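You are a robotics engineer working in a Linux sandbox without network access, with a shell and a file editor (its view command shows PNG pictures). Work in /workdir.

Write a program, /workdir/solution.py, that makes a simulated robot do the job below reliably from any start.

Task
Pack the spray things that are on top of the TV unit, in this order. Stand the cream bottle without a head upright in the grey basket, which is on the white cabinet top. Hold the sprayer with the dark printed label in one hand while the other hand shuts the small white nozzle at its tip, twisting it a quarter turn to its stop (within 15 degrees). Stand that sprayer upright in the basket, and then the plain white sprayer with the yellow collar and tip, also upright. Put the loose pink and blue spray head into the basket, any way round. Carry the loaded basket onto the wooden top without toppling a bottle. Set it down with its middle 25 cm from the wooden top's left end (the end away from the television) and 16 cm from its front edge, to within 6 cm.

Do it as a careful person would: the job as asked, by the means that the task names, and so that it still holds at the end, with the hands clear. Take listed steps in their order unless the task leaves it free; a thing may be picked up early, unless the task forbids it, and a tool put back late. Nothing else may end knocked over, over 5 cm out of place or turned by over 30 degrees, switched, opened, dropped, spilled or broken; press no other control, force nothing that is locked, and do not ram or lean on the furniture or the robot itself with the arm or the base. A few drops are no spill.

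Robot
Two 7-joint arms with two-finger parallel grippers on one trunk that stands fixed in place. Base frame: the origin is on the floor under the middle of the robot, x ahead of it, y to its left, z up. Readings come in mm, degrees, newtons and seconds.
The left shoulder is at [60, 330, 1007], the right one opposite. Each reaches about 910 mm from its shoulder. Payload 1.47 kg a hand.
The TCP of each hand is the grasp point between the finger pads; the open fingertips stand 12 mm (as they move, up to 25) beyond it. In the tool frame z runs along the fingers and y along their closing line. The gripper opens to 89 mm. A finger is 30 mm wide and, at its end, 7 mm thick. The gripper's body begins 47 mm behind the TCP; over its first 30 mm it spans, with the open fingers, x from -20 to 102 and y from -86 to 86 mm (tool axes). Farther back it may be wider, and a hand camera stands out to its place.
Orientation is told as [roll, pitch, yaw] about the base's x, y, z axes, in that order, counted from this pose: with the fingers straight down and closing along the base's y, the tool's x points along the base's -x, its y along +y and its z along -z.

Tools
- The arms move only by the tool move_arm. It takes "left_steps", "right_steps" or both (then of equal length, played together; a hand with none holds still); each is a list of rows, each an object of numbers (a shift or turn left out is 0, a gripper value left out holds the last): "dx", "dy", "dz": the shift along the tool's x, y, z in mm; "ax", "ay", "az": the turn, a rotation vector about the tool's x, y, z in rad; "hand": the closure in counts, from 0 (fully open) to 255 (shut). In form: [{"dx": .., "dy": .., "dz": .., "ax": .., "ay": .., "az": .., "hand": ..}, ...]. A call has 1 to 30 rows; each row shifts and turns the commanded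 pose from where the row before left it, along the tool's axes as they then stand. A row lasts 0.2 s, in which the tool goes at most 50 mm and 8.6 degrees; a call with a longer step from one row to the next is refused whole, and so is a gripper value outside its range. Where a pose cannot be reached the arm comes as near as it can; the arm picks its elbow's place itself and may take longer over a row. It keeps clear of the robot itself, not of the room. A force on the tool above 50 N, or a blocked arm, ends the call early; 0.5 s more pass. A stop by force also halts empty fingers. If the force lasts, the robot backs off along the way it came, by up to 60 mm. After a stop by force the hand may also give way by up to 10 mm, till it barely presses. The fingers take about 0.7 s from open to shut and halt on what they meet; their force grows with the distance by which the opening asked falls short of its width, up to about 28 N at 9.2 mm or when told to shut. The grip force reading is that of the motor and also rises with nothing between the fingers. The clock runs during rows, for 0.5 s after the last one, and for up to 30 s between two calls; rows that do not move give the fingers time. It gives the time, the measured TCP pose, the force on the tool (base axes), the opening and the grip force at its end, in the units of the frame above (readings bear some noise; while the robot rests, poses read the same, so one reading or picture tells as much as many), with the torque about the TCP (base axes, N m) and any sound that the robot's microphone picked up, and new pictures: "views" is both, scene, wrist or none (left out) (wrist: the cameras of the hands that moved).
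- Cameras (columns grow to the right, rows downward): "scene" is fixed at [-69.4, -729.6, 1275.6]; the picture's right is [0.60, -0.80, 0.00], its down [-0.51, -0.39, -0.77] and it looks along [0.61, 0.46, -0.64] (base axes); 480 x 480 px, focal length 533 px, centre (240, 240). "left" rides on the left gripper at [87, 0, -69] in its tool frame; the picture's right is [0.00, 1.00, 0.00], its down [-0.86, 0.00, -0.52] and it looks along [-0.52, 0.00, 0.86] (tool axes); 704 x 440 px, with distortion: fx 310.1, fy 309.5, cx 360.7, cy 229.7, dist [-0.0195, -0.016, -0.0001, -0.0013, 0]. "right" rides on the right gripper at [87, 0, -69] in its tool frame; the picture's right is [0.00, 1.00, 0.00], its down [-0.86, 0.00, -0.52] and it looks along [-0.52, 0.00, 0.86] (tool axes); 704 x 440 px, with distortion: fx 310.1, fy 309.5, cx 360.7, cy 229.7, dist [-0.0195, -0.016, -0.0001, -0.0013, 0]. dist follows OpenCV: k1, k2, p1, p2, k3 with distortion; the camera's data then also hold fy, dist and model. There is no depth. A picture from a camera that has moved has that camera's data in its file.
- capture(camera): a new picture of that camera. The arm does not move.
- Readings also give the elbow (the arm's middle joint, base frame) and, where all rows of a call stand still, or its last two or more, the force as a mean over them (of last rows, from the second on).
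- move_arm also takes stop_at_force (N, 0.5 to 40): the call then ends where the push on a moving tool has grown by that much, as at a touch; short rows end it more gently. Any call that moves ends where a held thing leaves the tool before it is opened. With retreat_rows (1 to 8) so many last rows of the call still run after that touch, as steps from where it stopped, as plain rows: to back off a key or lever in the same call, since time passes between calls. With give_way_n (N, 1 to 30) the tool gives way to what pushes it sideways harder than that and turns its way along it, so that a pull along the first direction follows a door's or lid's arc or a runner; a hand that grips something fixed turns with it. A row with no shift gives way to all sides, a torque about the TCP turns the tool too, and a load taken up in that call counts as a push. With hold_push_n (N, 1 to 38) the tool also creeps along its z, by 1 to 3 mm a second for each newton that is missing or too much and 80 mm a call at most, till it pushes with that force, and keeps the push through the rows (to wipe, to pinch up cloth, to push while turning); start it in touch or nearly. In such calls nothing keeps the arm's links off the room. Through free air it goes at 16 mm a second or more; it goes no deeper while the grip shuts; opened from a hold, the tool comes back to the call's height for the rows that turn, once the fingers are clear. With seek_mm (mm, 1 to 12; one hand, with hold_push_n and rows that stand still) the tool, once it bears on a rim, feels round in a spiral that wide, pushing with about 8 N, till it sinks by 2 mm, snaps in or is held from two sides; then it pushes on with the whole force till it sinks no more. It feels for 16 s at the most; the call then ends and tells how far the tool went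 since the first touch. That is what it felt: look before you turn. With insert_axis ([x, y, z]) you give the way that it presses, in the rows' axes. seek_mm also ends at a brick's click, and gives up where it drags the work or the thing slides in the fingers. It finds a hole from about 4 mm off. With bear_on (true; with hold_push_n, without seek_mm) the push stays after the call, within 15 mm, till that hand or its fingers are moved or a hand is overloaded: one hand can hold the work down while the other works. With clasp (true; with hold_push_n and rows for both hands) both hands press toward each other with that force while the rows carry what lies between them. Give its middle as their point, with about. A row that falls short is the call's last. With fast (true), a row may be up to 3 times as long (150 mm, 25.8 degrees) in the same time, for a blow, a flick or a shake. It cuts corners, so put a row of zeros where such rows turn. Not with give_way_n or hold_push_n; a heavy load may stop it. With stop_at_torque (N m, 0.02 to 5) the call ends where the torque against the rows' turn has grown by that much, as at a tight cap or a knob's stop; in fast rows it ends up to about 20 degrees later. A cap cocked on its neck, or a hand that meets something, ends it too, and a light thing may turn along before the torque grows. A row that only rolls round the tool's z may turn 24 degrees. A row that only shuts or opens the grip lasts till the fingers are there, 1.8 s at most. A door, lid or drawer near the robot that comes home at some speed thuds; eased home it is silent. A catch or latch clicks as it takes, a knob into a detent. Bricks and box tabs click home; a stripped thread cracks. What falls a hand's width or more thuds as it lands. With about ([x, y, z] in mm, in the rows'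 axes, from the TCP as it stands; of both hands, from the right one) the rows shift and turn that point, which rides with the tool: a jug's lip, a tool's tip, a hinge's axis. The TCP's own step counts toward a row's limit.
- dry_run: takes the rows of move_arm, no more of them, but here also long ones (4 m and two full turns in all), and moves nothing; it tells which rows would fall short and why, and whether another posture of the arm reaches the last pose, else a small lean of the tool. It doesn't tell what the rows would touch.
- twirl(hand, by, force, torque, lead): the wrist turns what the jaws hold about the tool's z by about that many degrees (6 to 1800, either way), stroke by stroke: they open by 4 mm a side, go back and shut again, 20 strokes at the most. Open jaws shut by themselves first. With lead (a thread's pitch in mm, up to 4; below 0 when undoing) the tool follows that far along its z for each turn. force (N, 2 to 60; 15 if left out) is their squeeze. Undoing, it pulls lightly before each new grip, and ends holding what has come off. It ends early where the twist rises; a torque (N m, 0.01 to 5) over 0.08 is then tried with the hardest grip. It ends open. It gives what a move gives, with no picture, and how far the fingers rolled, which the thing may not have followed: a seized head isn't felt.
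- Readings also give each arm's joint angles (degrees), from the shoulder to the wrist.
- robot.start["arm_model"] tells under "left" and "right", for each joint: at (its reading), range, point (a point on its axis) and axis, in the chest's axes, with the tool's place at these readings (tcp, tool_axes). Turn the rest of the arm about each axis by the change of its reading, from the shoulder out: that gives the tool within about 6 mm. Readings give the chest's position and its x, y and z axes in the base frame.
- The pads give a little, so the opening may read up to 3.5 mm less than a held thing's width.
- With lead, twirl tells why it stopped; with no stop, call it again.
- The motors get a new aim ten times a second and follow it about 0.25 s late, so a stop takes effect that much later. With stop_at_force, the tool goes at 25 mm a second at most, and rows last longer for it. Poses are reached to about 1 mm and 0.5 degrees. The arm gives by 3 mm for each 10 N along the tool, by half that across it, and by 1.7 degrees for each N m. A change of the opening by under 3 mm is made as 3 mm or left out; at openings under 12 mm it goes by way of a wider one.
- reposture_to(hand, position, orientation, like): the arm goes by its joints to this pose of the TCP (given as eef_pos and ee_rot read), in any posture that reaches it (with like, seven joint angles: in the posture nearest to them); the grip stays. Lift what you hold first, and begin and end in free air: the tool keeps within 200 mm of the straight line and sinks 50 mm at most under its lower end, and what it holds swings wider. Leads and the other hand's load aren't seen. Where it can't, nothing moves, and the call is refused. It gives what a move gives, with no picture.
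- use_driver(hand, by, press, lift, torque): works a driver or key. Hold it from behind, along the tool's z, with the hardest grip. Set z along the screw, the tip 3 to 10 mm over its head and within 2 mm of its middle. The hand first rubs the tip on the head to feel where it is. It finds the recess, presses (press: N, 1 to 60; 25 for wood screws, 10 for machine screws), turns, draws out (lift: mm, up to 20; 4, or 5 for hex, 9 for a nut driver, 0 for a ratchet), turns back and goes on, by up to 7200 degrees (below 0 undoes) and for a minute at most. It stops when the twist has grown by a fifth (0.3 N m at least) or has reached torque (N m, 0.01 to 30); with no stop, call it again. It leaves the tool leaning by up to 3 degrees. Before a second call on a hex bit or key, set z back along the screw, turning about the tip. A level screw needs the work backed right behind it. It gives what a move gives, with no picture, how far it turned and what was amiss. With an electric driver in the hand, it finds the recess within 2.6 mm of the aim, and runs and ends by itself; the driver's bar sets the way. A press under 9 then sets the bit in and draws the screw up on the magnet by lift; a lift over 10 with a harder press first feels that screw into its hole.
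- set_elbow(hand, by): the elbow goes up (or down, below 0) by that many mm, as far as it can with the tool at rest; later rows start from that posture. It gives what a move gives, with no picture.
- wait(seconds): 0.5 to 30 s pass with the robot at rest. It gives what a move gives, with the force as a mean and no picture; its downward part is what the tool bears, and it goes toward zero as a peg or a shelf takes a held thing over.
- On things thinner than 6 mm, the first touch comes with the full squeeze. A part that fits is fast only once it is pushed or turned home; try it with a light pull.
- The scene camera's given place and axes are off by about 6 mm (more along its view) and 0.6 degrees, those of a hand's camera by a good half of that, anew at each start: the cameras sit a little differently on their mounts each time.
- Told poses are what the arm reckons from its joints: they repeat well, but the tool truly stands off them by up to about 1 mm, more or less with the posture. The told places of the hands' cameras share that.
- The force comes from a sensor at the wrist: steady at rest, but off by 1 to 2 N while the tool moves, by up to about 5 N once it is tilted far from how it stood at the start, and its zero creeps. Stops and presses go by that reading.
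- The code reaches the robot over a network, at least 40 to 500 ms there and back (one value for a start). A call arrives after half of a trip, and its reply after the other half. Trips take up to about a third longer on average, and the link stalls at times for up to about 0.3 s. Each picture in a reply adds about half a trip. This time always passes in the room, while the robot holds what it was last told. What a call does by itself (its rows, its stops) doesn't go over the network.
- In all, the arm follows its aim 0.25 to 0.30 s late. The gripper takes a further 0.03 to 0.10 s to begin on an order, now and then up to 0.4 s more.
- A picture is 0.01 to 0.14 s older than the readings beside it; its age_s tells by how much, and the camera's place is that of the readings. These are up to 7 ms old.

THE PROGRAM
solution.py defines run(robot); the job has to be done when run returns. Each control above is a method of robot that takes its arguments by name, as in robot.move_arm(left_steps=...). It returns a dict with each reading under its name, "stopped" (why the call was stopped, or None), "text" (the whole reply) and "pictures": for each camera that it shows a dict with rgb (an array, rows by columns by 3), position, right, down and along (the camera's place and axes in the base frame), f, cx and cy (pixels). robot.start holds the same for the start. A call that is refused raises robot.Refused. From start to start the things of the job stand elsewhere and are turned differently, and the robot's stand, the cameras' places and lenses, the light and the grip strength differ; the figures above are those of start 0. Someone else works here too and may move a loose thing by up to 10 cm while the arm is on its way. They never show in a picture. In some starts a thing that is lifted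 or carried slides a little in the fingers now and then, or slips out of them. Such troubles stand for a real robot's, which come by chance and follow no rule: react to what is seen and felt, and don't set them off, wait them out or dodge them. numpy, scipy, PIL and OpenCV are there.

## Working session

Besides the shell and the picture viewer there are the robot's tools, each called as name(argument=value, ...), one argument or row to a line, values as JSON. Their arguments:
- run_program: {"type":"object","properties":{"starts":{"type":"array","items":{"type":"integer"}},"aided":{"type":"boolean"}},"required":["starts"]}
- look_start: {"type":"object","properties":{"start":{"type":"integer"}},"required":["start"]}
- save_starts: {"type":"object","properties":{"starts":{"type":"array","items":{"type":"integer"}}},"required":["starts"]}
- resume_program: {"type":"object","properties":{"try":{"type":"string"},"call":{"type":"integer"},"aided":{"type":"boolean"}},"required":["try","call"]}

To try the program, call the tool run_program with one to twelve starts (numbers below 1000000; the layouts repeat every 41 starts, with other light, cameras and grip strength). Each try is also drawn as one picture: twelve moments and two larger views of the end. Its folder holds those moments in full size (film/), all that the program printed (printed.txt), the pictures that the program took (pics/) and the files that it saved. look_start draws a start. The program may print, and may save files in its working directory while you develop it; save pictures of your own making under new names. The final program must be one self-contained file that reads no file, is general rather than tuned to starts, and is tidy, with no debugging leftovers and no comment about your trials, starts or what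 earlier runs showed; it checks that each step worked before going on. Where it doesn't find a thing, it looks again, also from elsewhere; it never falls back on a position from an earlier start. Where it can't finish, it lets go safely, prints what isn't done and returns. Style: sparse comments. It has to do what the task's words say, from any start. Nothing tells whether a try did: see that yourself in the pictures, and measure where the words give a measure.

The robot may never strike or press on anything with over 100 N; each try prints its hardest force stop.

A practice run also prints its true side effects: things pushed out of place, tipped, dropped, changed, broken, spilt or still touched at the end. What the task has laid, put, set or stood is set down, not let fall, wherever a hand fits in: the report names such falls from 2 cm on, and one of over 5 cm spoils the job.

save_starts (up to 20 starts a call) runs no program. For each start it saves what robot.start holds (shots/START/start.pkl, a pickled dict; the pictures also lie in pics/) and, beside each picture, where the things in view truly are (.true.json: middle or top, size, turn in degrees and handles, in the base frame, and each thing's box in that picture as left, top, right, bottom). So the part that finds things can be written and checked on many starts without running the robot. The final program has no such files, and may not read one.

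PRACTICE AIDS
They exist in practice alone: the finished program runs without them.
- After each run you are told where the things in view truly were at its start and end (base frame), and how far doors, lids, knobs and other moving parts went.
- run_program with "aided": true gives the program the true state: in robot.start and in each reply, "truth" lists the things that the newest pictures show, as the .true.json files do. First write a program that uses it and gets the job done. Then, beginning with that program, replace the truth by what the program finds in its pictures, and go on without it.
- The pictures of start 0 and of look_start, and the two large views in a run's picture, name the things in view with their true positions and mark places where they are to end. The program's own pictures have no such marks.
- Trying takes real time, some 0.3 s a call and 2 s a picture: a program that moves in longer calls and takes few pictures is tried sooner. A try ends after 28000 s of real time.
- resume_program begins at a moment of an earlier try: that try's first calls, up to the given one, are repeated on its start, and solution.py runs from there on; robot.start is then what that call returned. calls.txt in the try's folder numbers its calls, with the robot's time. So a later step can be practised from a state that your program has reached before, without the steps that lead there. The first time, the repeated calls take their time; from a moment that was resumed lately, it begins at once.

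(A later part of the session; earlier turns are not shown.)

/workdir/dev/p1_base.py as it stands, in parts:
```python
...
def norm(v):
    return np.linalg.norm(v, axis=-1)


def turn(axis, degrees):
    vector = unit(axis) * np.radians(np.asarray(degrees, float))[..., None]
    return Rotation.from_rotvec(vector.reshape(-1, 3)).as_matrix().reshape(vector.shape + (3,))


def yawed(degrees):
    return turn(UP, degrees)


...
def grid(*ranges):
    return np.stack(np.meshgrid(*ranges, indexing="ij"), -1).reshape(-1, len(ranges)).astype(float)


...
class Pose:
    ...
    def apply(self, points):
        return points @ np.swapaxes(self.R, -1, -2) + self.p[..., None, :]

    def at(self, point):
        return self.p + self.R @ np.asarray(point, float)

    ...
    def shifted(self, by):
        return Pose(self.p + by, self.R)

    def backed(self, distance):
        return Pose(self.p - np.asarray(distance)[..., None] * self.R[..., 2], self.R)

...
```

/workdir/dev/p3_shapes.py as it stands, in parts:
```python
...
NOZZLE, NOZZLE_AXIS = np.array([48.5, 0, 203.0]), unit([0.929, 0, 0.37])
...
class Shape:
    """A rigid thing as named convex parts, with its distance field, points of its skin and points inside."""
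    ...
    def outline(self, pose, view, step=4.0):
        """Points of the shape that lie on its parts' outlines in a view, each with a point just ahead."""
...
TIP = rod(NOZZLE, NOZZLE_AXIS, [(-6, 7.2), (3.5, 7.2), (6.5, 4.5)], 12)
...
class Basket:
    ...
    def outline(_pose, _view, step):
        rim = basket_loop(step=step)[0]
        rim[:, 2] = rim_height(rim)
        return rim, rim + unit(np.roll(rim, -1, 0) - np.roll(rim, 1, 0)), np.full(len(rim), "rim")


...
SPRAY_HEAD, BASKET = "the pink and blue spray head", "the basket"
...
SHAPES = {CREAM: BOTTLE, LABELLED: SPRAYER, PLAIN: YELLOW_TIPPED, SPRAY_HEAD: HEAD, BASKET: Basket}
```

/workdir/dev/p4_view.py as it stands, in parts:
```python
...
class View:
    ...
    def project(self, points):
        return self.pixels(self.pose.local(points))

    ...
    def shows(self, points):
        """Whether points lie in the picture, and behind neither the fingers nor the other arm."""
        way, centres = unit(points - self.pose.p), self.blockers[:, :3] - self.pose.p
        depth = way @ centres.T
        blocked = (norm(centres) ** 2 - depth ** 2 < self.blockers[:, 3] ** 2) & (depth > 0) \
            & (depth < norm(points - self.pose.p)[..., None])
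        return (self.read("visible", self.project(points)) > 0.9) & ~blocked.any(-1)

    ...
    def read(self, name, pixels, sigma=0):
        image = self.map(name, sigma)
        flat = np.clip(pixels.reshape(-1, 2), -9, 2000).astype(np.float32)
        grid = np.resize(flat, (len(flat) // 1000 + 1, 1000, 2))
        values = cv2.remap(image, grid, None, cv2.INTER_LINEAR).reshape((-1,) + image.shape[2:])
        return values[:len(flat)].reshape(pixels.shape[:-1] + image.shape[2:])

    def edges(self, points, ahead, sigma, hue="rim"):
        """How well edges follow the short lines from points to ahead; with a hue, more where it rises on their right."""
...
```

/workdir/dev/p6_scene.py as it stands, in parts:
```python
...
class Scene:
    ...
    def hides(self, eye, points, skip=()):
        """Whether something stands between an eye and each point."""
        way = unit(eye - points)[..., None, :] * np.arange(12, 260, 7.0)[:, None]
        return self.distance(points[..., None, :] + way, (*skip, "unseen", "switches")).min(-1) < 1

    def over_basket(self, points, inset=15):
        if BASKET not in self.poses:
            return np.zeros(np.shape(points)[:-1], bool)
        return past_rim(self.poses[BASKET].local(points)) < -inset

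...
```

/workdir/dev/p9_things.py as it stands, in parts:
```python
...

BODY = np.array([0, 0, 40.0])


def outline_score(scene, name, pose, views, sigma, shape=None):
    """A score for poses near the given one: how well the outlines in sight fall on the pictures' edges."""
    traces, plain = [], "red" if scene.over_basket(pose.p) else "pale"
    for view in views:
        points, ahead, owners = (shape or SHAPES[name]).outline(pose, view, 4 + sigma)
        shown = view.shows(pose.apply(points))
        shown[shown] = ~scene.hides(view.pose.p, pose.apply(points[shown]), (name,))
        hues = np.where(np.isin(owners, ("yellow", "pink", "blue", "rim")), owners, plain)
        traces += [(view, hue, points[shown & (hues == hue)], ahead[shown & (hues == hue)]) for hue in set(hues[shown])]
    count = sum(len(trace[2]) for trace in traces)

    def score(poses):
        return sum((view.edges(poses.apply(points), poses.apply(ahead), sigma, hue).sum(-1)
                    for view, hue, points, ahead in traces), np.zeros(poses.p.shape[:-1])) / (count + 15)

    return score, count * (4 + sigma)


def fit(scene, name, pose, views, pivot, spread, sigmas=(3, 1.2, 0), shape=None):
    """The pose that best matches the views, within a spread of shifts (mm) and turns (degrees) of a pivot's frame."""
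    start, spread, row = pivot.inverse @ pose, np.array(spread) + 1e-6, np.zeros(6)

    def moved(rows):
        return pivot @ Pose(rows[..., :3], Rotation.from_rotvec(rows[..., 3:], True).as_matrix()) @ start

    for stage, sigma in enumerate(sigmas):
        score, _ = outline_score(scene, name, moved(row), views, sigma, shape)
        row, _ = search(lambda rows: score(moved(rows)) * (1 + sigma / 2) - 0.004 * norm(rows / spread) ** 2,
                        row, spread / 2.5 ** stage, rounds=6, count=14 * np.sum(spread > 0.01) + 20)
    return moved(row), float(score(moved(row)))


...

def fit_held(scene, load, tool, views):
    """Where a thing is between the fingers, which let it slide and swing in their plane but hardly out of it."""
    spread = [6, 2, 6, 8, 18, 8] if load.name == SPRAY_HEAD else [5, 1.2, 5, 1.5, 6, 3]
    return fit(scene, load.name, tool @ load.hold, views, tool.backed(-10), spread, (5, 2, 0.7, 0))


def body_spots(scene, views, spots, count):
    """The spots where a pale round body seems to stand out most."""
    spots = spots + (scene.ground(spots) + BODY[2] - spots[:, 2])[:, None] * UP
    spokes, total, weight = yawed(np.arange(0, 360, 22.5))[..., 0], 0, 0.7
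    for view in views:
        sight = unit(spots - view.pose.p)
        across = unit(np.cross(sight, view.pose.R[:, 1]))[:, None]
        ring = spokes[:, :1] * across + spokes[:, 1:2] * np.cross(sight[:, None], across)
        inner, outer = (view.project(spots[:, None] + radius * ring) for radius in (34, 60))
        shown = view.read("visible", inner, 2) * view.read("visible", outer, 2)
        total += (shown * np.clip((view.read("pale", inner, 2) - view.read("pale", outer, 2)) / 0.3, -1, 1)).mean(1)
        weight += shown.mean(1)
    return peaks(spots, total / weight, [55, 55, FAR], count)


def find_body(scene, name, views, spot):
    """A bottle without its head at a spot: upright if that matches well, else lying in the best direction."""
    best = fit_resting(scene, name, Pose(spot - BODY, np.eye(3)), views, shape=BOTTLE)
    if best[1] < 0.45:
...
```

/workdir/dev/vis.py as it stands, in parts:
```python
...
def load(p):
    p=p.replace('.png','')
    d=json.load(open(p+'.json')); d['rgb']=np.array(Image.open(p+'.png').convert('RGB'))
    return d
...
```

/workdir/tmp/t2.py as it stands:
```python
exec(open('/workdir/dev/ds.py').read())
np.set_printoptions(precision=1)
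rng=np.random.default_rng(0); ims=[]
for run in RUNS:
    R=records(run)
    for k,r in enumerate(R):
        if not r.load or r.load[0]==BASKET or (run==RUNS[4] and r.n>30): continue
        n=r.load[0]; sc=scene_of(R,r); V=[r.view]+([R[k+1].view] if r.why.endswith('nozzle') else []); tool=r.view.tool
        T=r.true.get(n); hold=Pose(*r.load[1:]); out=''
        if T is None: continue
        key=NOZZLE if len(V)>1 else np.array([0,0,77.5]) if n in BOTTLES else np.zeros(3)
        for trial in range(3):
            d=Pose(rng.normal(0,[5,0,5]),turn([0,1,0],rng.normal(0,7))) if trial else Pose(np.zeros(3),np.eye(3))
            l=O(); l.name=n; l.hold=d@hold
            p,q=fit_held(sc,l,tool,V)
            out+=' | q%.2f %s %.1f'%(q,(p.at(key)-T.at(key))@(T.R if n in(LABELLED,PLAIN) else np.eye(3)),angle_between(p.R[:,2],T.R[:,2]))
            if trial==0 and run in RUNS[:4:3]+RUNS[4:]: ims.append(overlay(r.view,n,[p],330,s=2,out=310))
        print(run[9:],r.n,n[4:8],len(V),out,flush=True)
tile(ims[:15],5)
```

View /workdir/tmp/m.png

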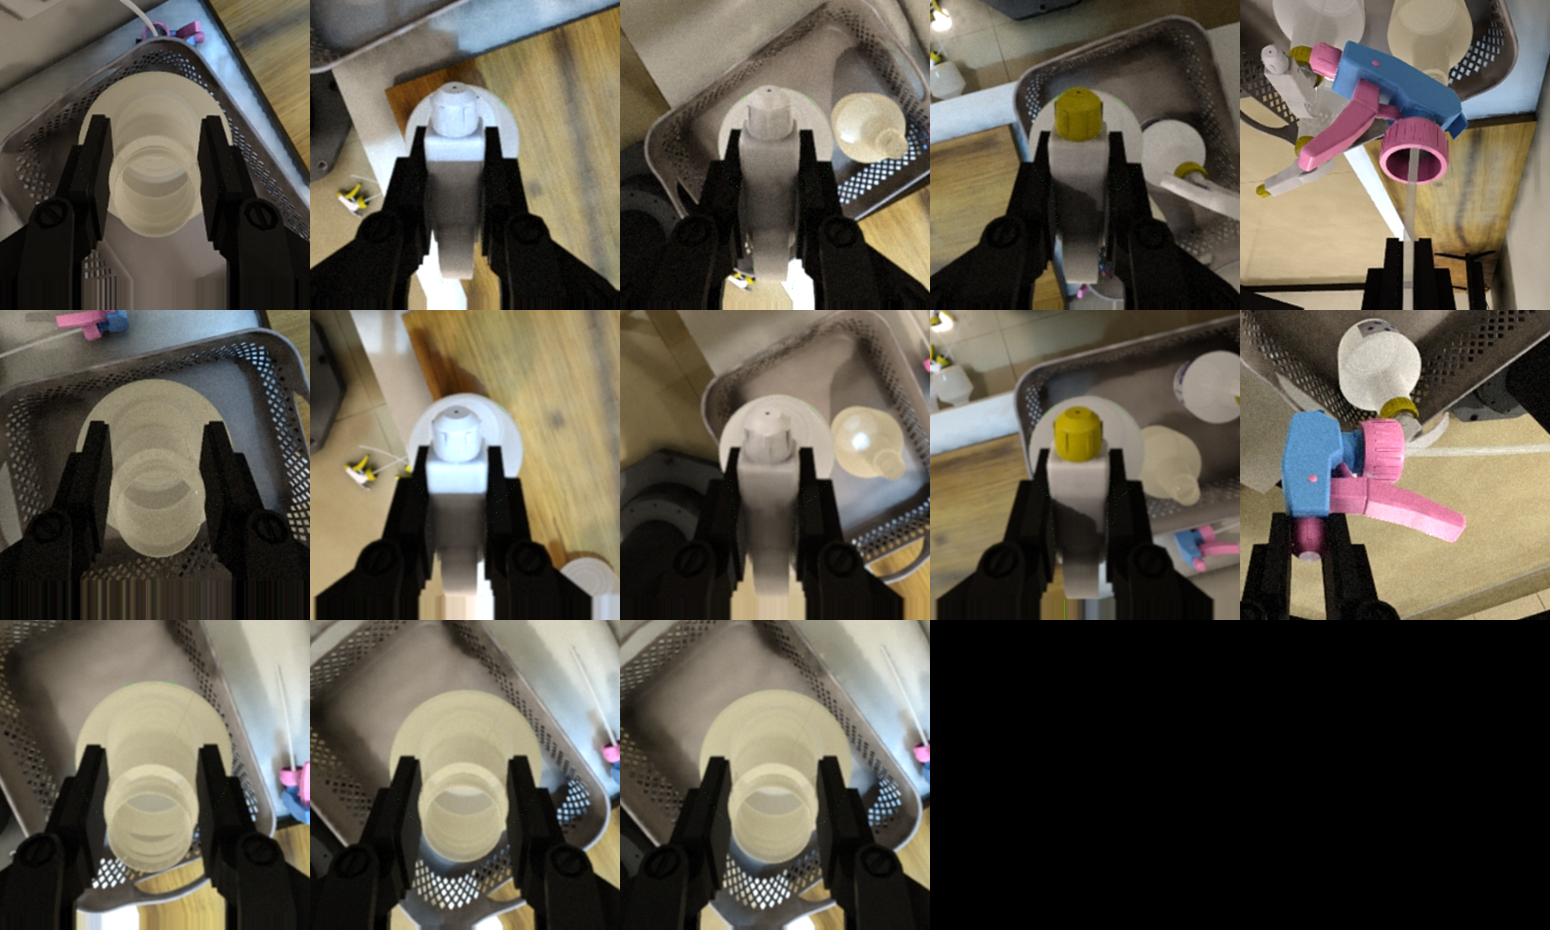

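```bash
cd /workdir && python3 - <<'E'
s=open('dev/p9_things.py').read()
old=s[s.index('    traces, plain'):s.index('def fit(scene')]
new='''    traces, length, plain = [], 0, "red" if scene.over_basket(pose.p) else "pale"
    for view in views:
        points, ahead, owners = (shape or SHAPES[name]).outline(pose, view, 4 + sigma)
        shown = view.shows(pose.apply(points))
        shown[shown] = ~scene.hides(view.pose.p, pose.apply(points[shown]), (name,))
        hues = np.where(np.isin(owners, ("yellow", "pink", "blue", "rim")), owners, plain)
        weights = 300 / norm(pose.apply(points) - view.pose.p)
        length += shown.sum() * (4 + sigma)
        for hue in np.unique(hues[shown]):
            traces.append((view, hue, *(each[shown & (hues == hue)] for each in (points, ahead, weights))))
    total = 15 + sum(trace[-1].sum() for trace in traces)

    def score(poses):
        return sum((view.edges(poses.apply(points), poses.apply(ahead), sigma, hue) @ weights
                    for view, hue, points, ahead, weights in traces), np.zeros(poses.p.shape[:-1])) / total

    return score, length


'''
s=s.replace(old,new)
s=s.replace("rounds=6, count=14 * np.sum(spread > 0.01) + 20)","rounds=7, count=24 * np.sum(spread > 0.01))")
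s=s.replace('''    return fit(scene, load.name, tool @ load.hold, views, tool.backed(-10), spread, (5, 2, 0.7, 0))
''','''    pose, quality = fit(scene, load.name, tool @ load.hold, views, tool.backed(-10), spread, (6, 2.5, 1, 0))
    if len(views) > 1:
        pose, _ = fit(scene, load.name, pose, views, tool, [2, 2, 2, 0, 0, 0], (1.5, 0), NOZZLE_SHAPE)
    return pose, quality
''').replace("spread / 2.5 ** stage","spread / 2 ** stage")
s=s.replace("BODY = np.array([0, 0, 40.0])",'BODY = np.array([0, 0, 40.0])\nNOZZLE_SHAPE = Shape([("white", TIP)])')
open('dev/p9_things.py','w').write(s)
E
sed -i 's/if trial==0 and run in RUNS.*/if trial==0 and len(V)>1: ims+=[overlay(v,n,[p,T],90 if j else 150,s=4,out=380,centre=NOZZLE) for j,v in enumerate(V)]/; s/^tile(ims.*/tile(ims[::2]+ims[1::2],4)/' tmp/t2.py; python3 tmp/t2.py | grep -v pink
```

```text
18 20 crea 1  | q0.77 [ 1.5 -0.3  3.4] 0.6 | q0.77 [ 1.5 -0.4  0.7] 0.6 | q0.74 [ 1.6 -0.4 -2.2] 1.7
18 37 labe 2  | q0.49 [ 1.5 -0.5 -0.1] 1.6 | q0.49 [ 1.5 -0.6 -0.1] 1.6 | q0.49 [ 1.5 -0.6 -0.1] 1.6
18 66 labe 1  | q0.52 [2.7 0.3 4.6] 0.3 | q0.52 [2.7 0.3 4.7] 0.3 | q0.52 [2.6 0.4 5. ] 0.3
18 79 plai 1  | q0.79 [ 1.8 -1.  -0.2] 0.7 | q0.79 [ 1.8 -1.  -0.2] 0.7 | q0.79 [ 1.8 -0.9 -0.7] 0.6
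41 20 crea 1  | q0.71 [ 1.3  0.7 -2. ] 1.6 | q0.71 [ 1.3  0.5 -3.9] 2.5 | q0.71 [ 1.4  0.4 -2.9] 2.0
41 37 labe 2  | q0.48 [3.4 1.1 0.5] 1.8 | q0.48 [3.4 1.2 0.5] 1.9 | q0.48 [3.4 1.2 0.5] 1.9
41 68 labe 1  | q0.41 [-0.6  1.3  1.5] 1.8 | q0.43 [-0.1  0.7 10.5] 1.8 | q0.35 [-1.6  1.7 -7.2] 1.6
41 82 plai 1  | q0.63 [-2.6  0.2 -2.1] 0.8 | q0.31 [  8.1  -8.9 -12.7] 6.2 | q0.28 [ 10.2 -10.2  -1. ] 5.3
48 21 crea 1  | q0.78 [2.7 0.4 3. ] 0.6 | q0.66 [ 4.  -0.6 15.1] 9.6 | q0.76 [ 2.7  0.3 -1.1] 2.0
48 38 labe 2  | q0.50 [ 1.4 -0.7  2.2] 0.2 | q0.50 [ 1.4 -0.7  2.1] 0.3 | q0.50 [ 1.4 -0.8  1.2] 0.1
48 67 labe 1  | q0.47 [1.  0.9 3.9] 0.3 | q0.47 [0.9 0.9 1.4] 0.5 | q0.26 [ 2.5  0.6 -4.3] 2.9
48 81 plai 1  | q0.66 [ 0.5  1.  -1.6] 0.9 | q0.67 [-1.7  1.6 -2.3] 1.6 | q0.67 [-1.7  1.6 -2.4] 1.6
51 20 crea 1  | q0.81 [ 1.  -0.6  3. ] 0.5 | q0.65 [ 2.2 -0.8  7.6] 6.1 | q0.81 [ 1.  -0.7  2.6] 0.3
51 37 labe 2  | q0.44 [ 5.1 -3.8  6.5] 2.7 | q0.44 [3.3 1.1 0.7] 2.4 | q0.45 [ 5.3 -5.1  6.6] 2.5
51 66 labe 1  | q0.38 [-0.3  1.8  2.3] 1.4 | q0.49 [ 2.   1.5 14.7] 2.0 | q0.40 [-0.5  2.  -3.4] 1.4
51 79 plai 1  | q0.69 [ 0.5  1.6 -2.2] 1.2 | q0.70 [ 0.5  1.6 -2.2] 1.1 | q0.69 [ 0.5  1.5 -2.2] 1.2
73 20 crea 1  | q0.61 [-0.1  0.8 -3.4] 1.3 | q0.56 [0.4 1.9 2.5] 3.5 | q0.55 [0.6 2.  6. ] 5.1
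73 25 crea 1  | q0.67 [-0.  1.  2.] 2.2 | q0.67 [-0.   0.9  1.6] 2.0 | q0.67 [0.  1.  2.2] 2.3
73 30 crea 1  | q0.68 [0.4 0.7 1.5] 1.7 | q0.58 [-0.8 -0.8 10.6] 3.1 | q0.68 [0.5 0.7 1.4] 1.7
```

View /workdir/tmp/m.png

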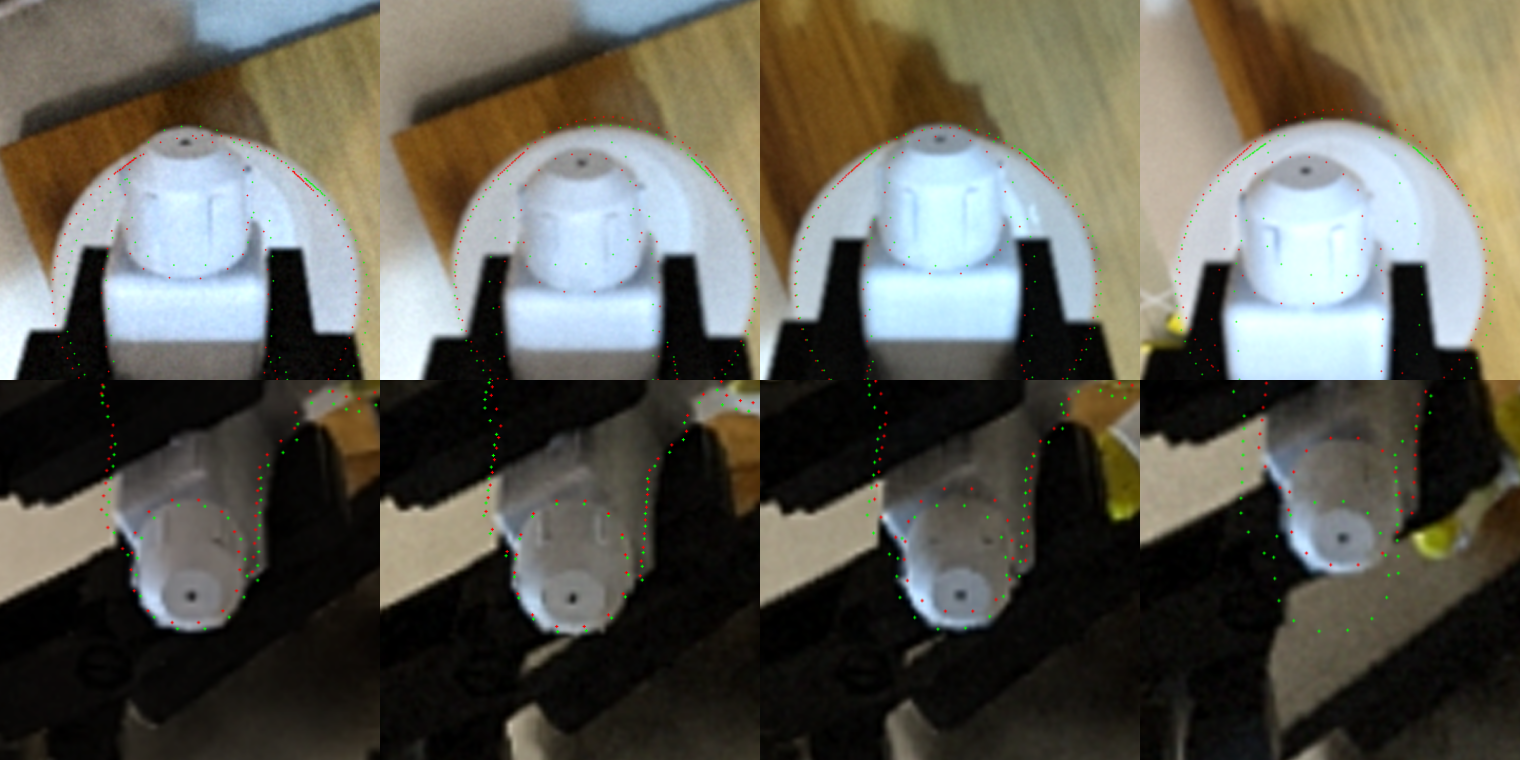

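```bash
cd /workdir && python3 - <<'E'
s=open('dev/p9_things.py').read()
old=s[s.index('def fit_held('):s.index('def body_spots(')]
new='''def fit_held(scene, load, tool, views):
    """Where a thing is between the fingers, which let it slide and swing in their plane but hardly out of it."""
    spread = np.array([6, 2, 6, 8, 12, 8] if load.name == SPRAY_HEAD else [4, 1.2, 4, 1.5, 6, 3])
    pads = tool.backed(-10)
    swings = pads @ Pose(np.zeros(3), turn([0, 1, 0], spread[4] * np.array([0, -2, 2]))) @ pads.inverse
    fits = [fit(scene, load.name, pose, views, pads, spread, (6, 2.5, 0.8)) for pose in swings @ tool @ load.hold]
    return fits[np.argmax([quality + 0.05 * (k == 0) for k, (_, quality) in enumerate(fits)])]


def nozzle_hole(sprayer, near_view, facing_view):
    """The dark hole in the nozzle's tip, from two views; where they do not agree, where it is expected."""
    expected, rays = sprayer.at(NOZZLE + 6.5 * NOZZLE_AXIS), []
    for view in (near_view, facing_view):
        scale = view.focal[0] / norm(expected - view.pose.p)
        offsets = grid(*[np.arange(-9 * scale, 9 * scale, 0.5)] * 2)
        pixels, ring = view.project(expected) + offsets, (0.8 * scale + 1.8) * yawed(np.arange(0, 360, 30))[:, :2, 0]
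        darkness = view.read("light", pixels[:, None] + ring).min(1) - view.read("light", pixels)
        rays.append(view.rays(pixels[np.argmax(darkness - norm(offsets) / scale / 300)])[0])
    depths = np.linalg.lstsq(np.c_[rays[0], -rays[1]], facing_view.pose.p - near_view.pose.p, rcond=None)[0]
    first, second = near_view.pose.p + depths[0] * rays[0], facing_view.pose.p + depths[1] * rays[1]
    return second if norm(first - second) < 3 and norm(second - expected) < 12 else expected


'''
s=s.replace(old,new).replace('\nNOZZLE_SHAPE = Shape([("white", TIP)])','')
open('dev/p9_things.py','w').write(s)
s=open('tmp/t2.py').read()
s=s.replace("            out+=","            if len(V)>1:\n                h=nozzle_hole(p,*V); d=h-p.at(NOZZLE+6.5*NOZZLE_AXIS); p=p.shifted(d); out+=' d%.1f'%norm(d)\n            out+=")
open('tmp/t2.py','w').write(s)
E
time python3 tmp/t2.py
```

```text
18 20 crea 1  | q0.61 [ 1.5 -0.4  1.8] 0.1 | q0.61 [ 1.7 -0.3 -0. ] 0.9 | q0.59 [ 1.6 -0.3 -1.2] 1.3
18 37 labe 2  d0.2 | q0.45 [ 1.3 -0.5 -0.1] 1.6 d0.2 | q0.45 [ 1.3 -0.5 -0.2] 1.6 d0.2 | q0.45 [ 1.3 -0.4 -0. ] 1.5
18 66 labe 1  | q0.45 [2.7 0.3 3.9] 0.3 | q0.43 [2.7 0.3 3.8] 0.3 | q0.45 [2.8 0.4 4. ] 0.3
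18 79 plai 1  | q0.75 [ 2.  -0.7 -0.7] 0.8 | q0.74 [ 2.1 -0.7 -0.2] 0.9 | q0.75 [ 1.9 -0.7 -0.9] 0.8
18 115 pink 1  | q0.52 [-1.6 -0.3 -1.5] 1.4 | q0.52 [-1.6 -0.3 -1.5] 1.5 | q0.52 [-1.7 -0.3 -1.3] 1.6
41 20 crea 1  | q0.54 [ 1.3  0.4 -1.7] 1.6 | q0.54 [ 1.3  0.4 -4.8] 2.9 | q0.55 [ 1.4  0.5 -3.4] 2.3
41 37 labe 2  d2.7 | q0.45 [ 0.9 -0.2  0.3] 1.8 d2.8 | q0.45 [ 0.8 -0.2  0.3] 1.8 d2.8 | q0.45 [ 0.9 -0.3  0.3] 1.8
41 68 labe 1  | q0.37 [-0.1  1.6  1.7] 1.5 | q0.38 [-0.1  0.8  9. ] 1.7 | q0.34 [-1.7  0.7 -1.1] 1.7
41 82 plai 1  | q0.60 [-2.5  0.  -2.4] 0.7 | q0.60 [-2.2  0.2 -2.2] 0.6 | q0.60 [-2.1 -0.1 -0.7] 0.8
48 21 crea 1  | q0.67 [2.7 0.4 3.5] 0.6 | q0.67 [2.7 0.3 1.1] 1.1 | q0.66 [2.7 0.4 2.5] 0.7
48 38 labe 2  d1.0 | q0.47 [ 2.1 -0.9  1.3] 0.2 d0.9 | q0.47 [ 2.1 -1.   1.4] 0.3 d1.0 | q0.47 [ 2.2 -1.1  1.2] 0.2
48 67 labe 1  | q0.40 [1.  1.  2.1] 0.3 | q0.40 [1.1 1.1 1.5] 0.8 | q0.40 [1.  1.  1.3] 0.7
48 81 plai 1  | q0.68 [-0.8  1.4 -2. ] 1.4 | q0.68 [-0.9  1.4 -1.8] 1.4 | q0.68 [-0.8  1.5 -1.9] 1.4
48 118 pink 1  | q0.50 [ 1.1  2.8 -0.6] 2.1 | q0.50 [ 1.1  2.8 -0.5] 2.1 | q0.48 [1.  3.3 0.4] 0.8
48 151 pink 1  | q0.57 [ 2.5  3.9 -0.2] 2.1 | q0.58 [2.4 3.6 0.8] 1.7 | q0.57 [3.  4.6 0.5] 2.7
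51 20 crea 1  | q0.69 [ 1.1 -0.7  1.6] 0.3 | q0.70 [ 1.1 -0.7  1.8] 0.2 | q0.76 [-0.3 -0.   2.6] 5.6
51 37 labe 2  d5.4 | q0.41 [ 0.3 -0.2  1.1] 2.5 d3.5 | q0.39 [ 0.3 -0.4  0.9] 1.3 d5.4 | q0.41 [ 0.3 -0.   1.3] 2.5
51 66 labe 1  | q0.35 [-0.1  1.6 -2.1] 1.3 | q0.41 [ 2.4  1.3 15.1] 1.8 | q0.33 [1.3 2.2 4.1] 1.3
51 79 plai 1  | q0.73 [ 0.5  1.6 -2.6] 1.3 | q0.73 [ 0.5  1.6 -2.5] 1.2 | q0.73 [ 0.5  1.5 -2.7] 1.2
51 96 pink 1  | q0.56 [-1.5  0.1  1.2] 0.7 | q0.56 [-1.4  0.1  1.3] 0.6 | q0.57 [-1.4  0.   1.3] 0.7
73 20 crea 1  | q0.49 [-0.   1.2 -1.9] 0.7 | q0.49 [0.1 1.6 5. ] 3.0 | q0.49 [0.2 1.6 5.7] 3.3
73 25 crea 1  | q0.59 [-0.   1.   1.5] 1.9 | q0.58 [0.  1.  2.7] 2.5 | q0.59 [0.1 1.  2.3] 2.2
73 30 crea 1  | q0.60 [0.4 0.7 0.8] 1.3 | q0.48 [-0.9 -1.4  8.4] 4.9 | q0.60 [0.5 0.7 0.8] 1.3
real	0m27.749s
user	0m27.627s
sys	0m0.747s
```

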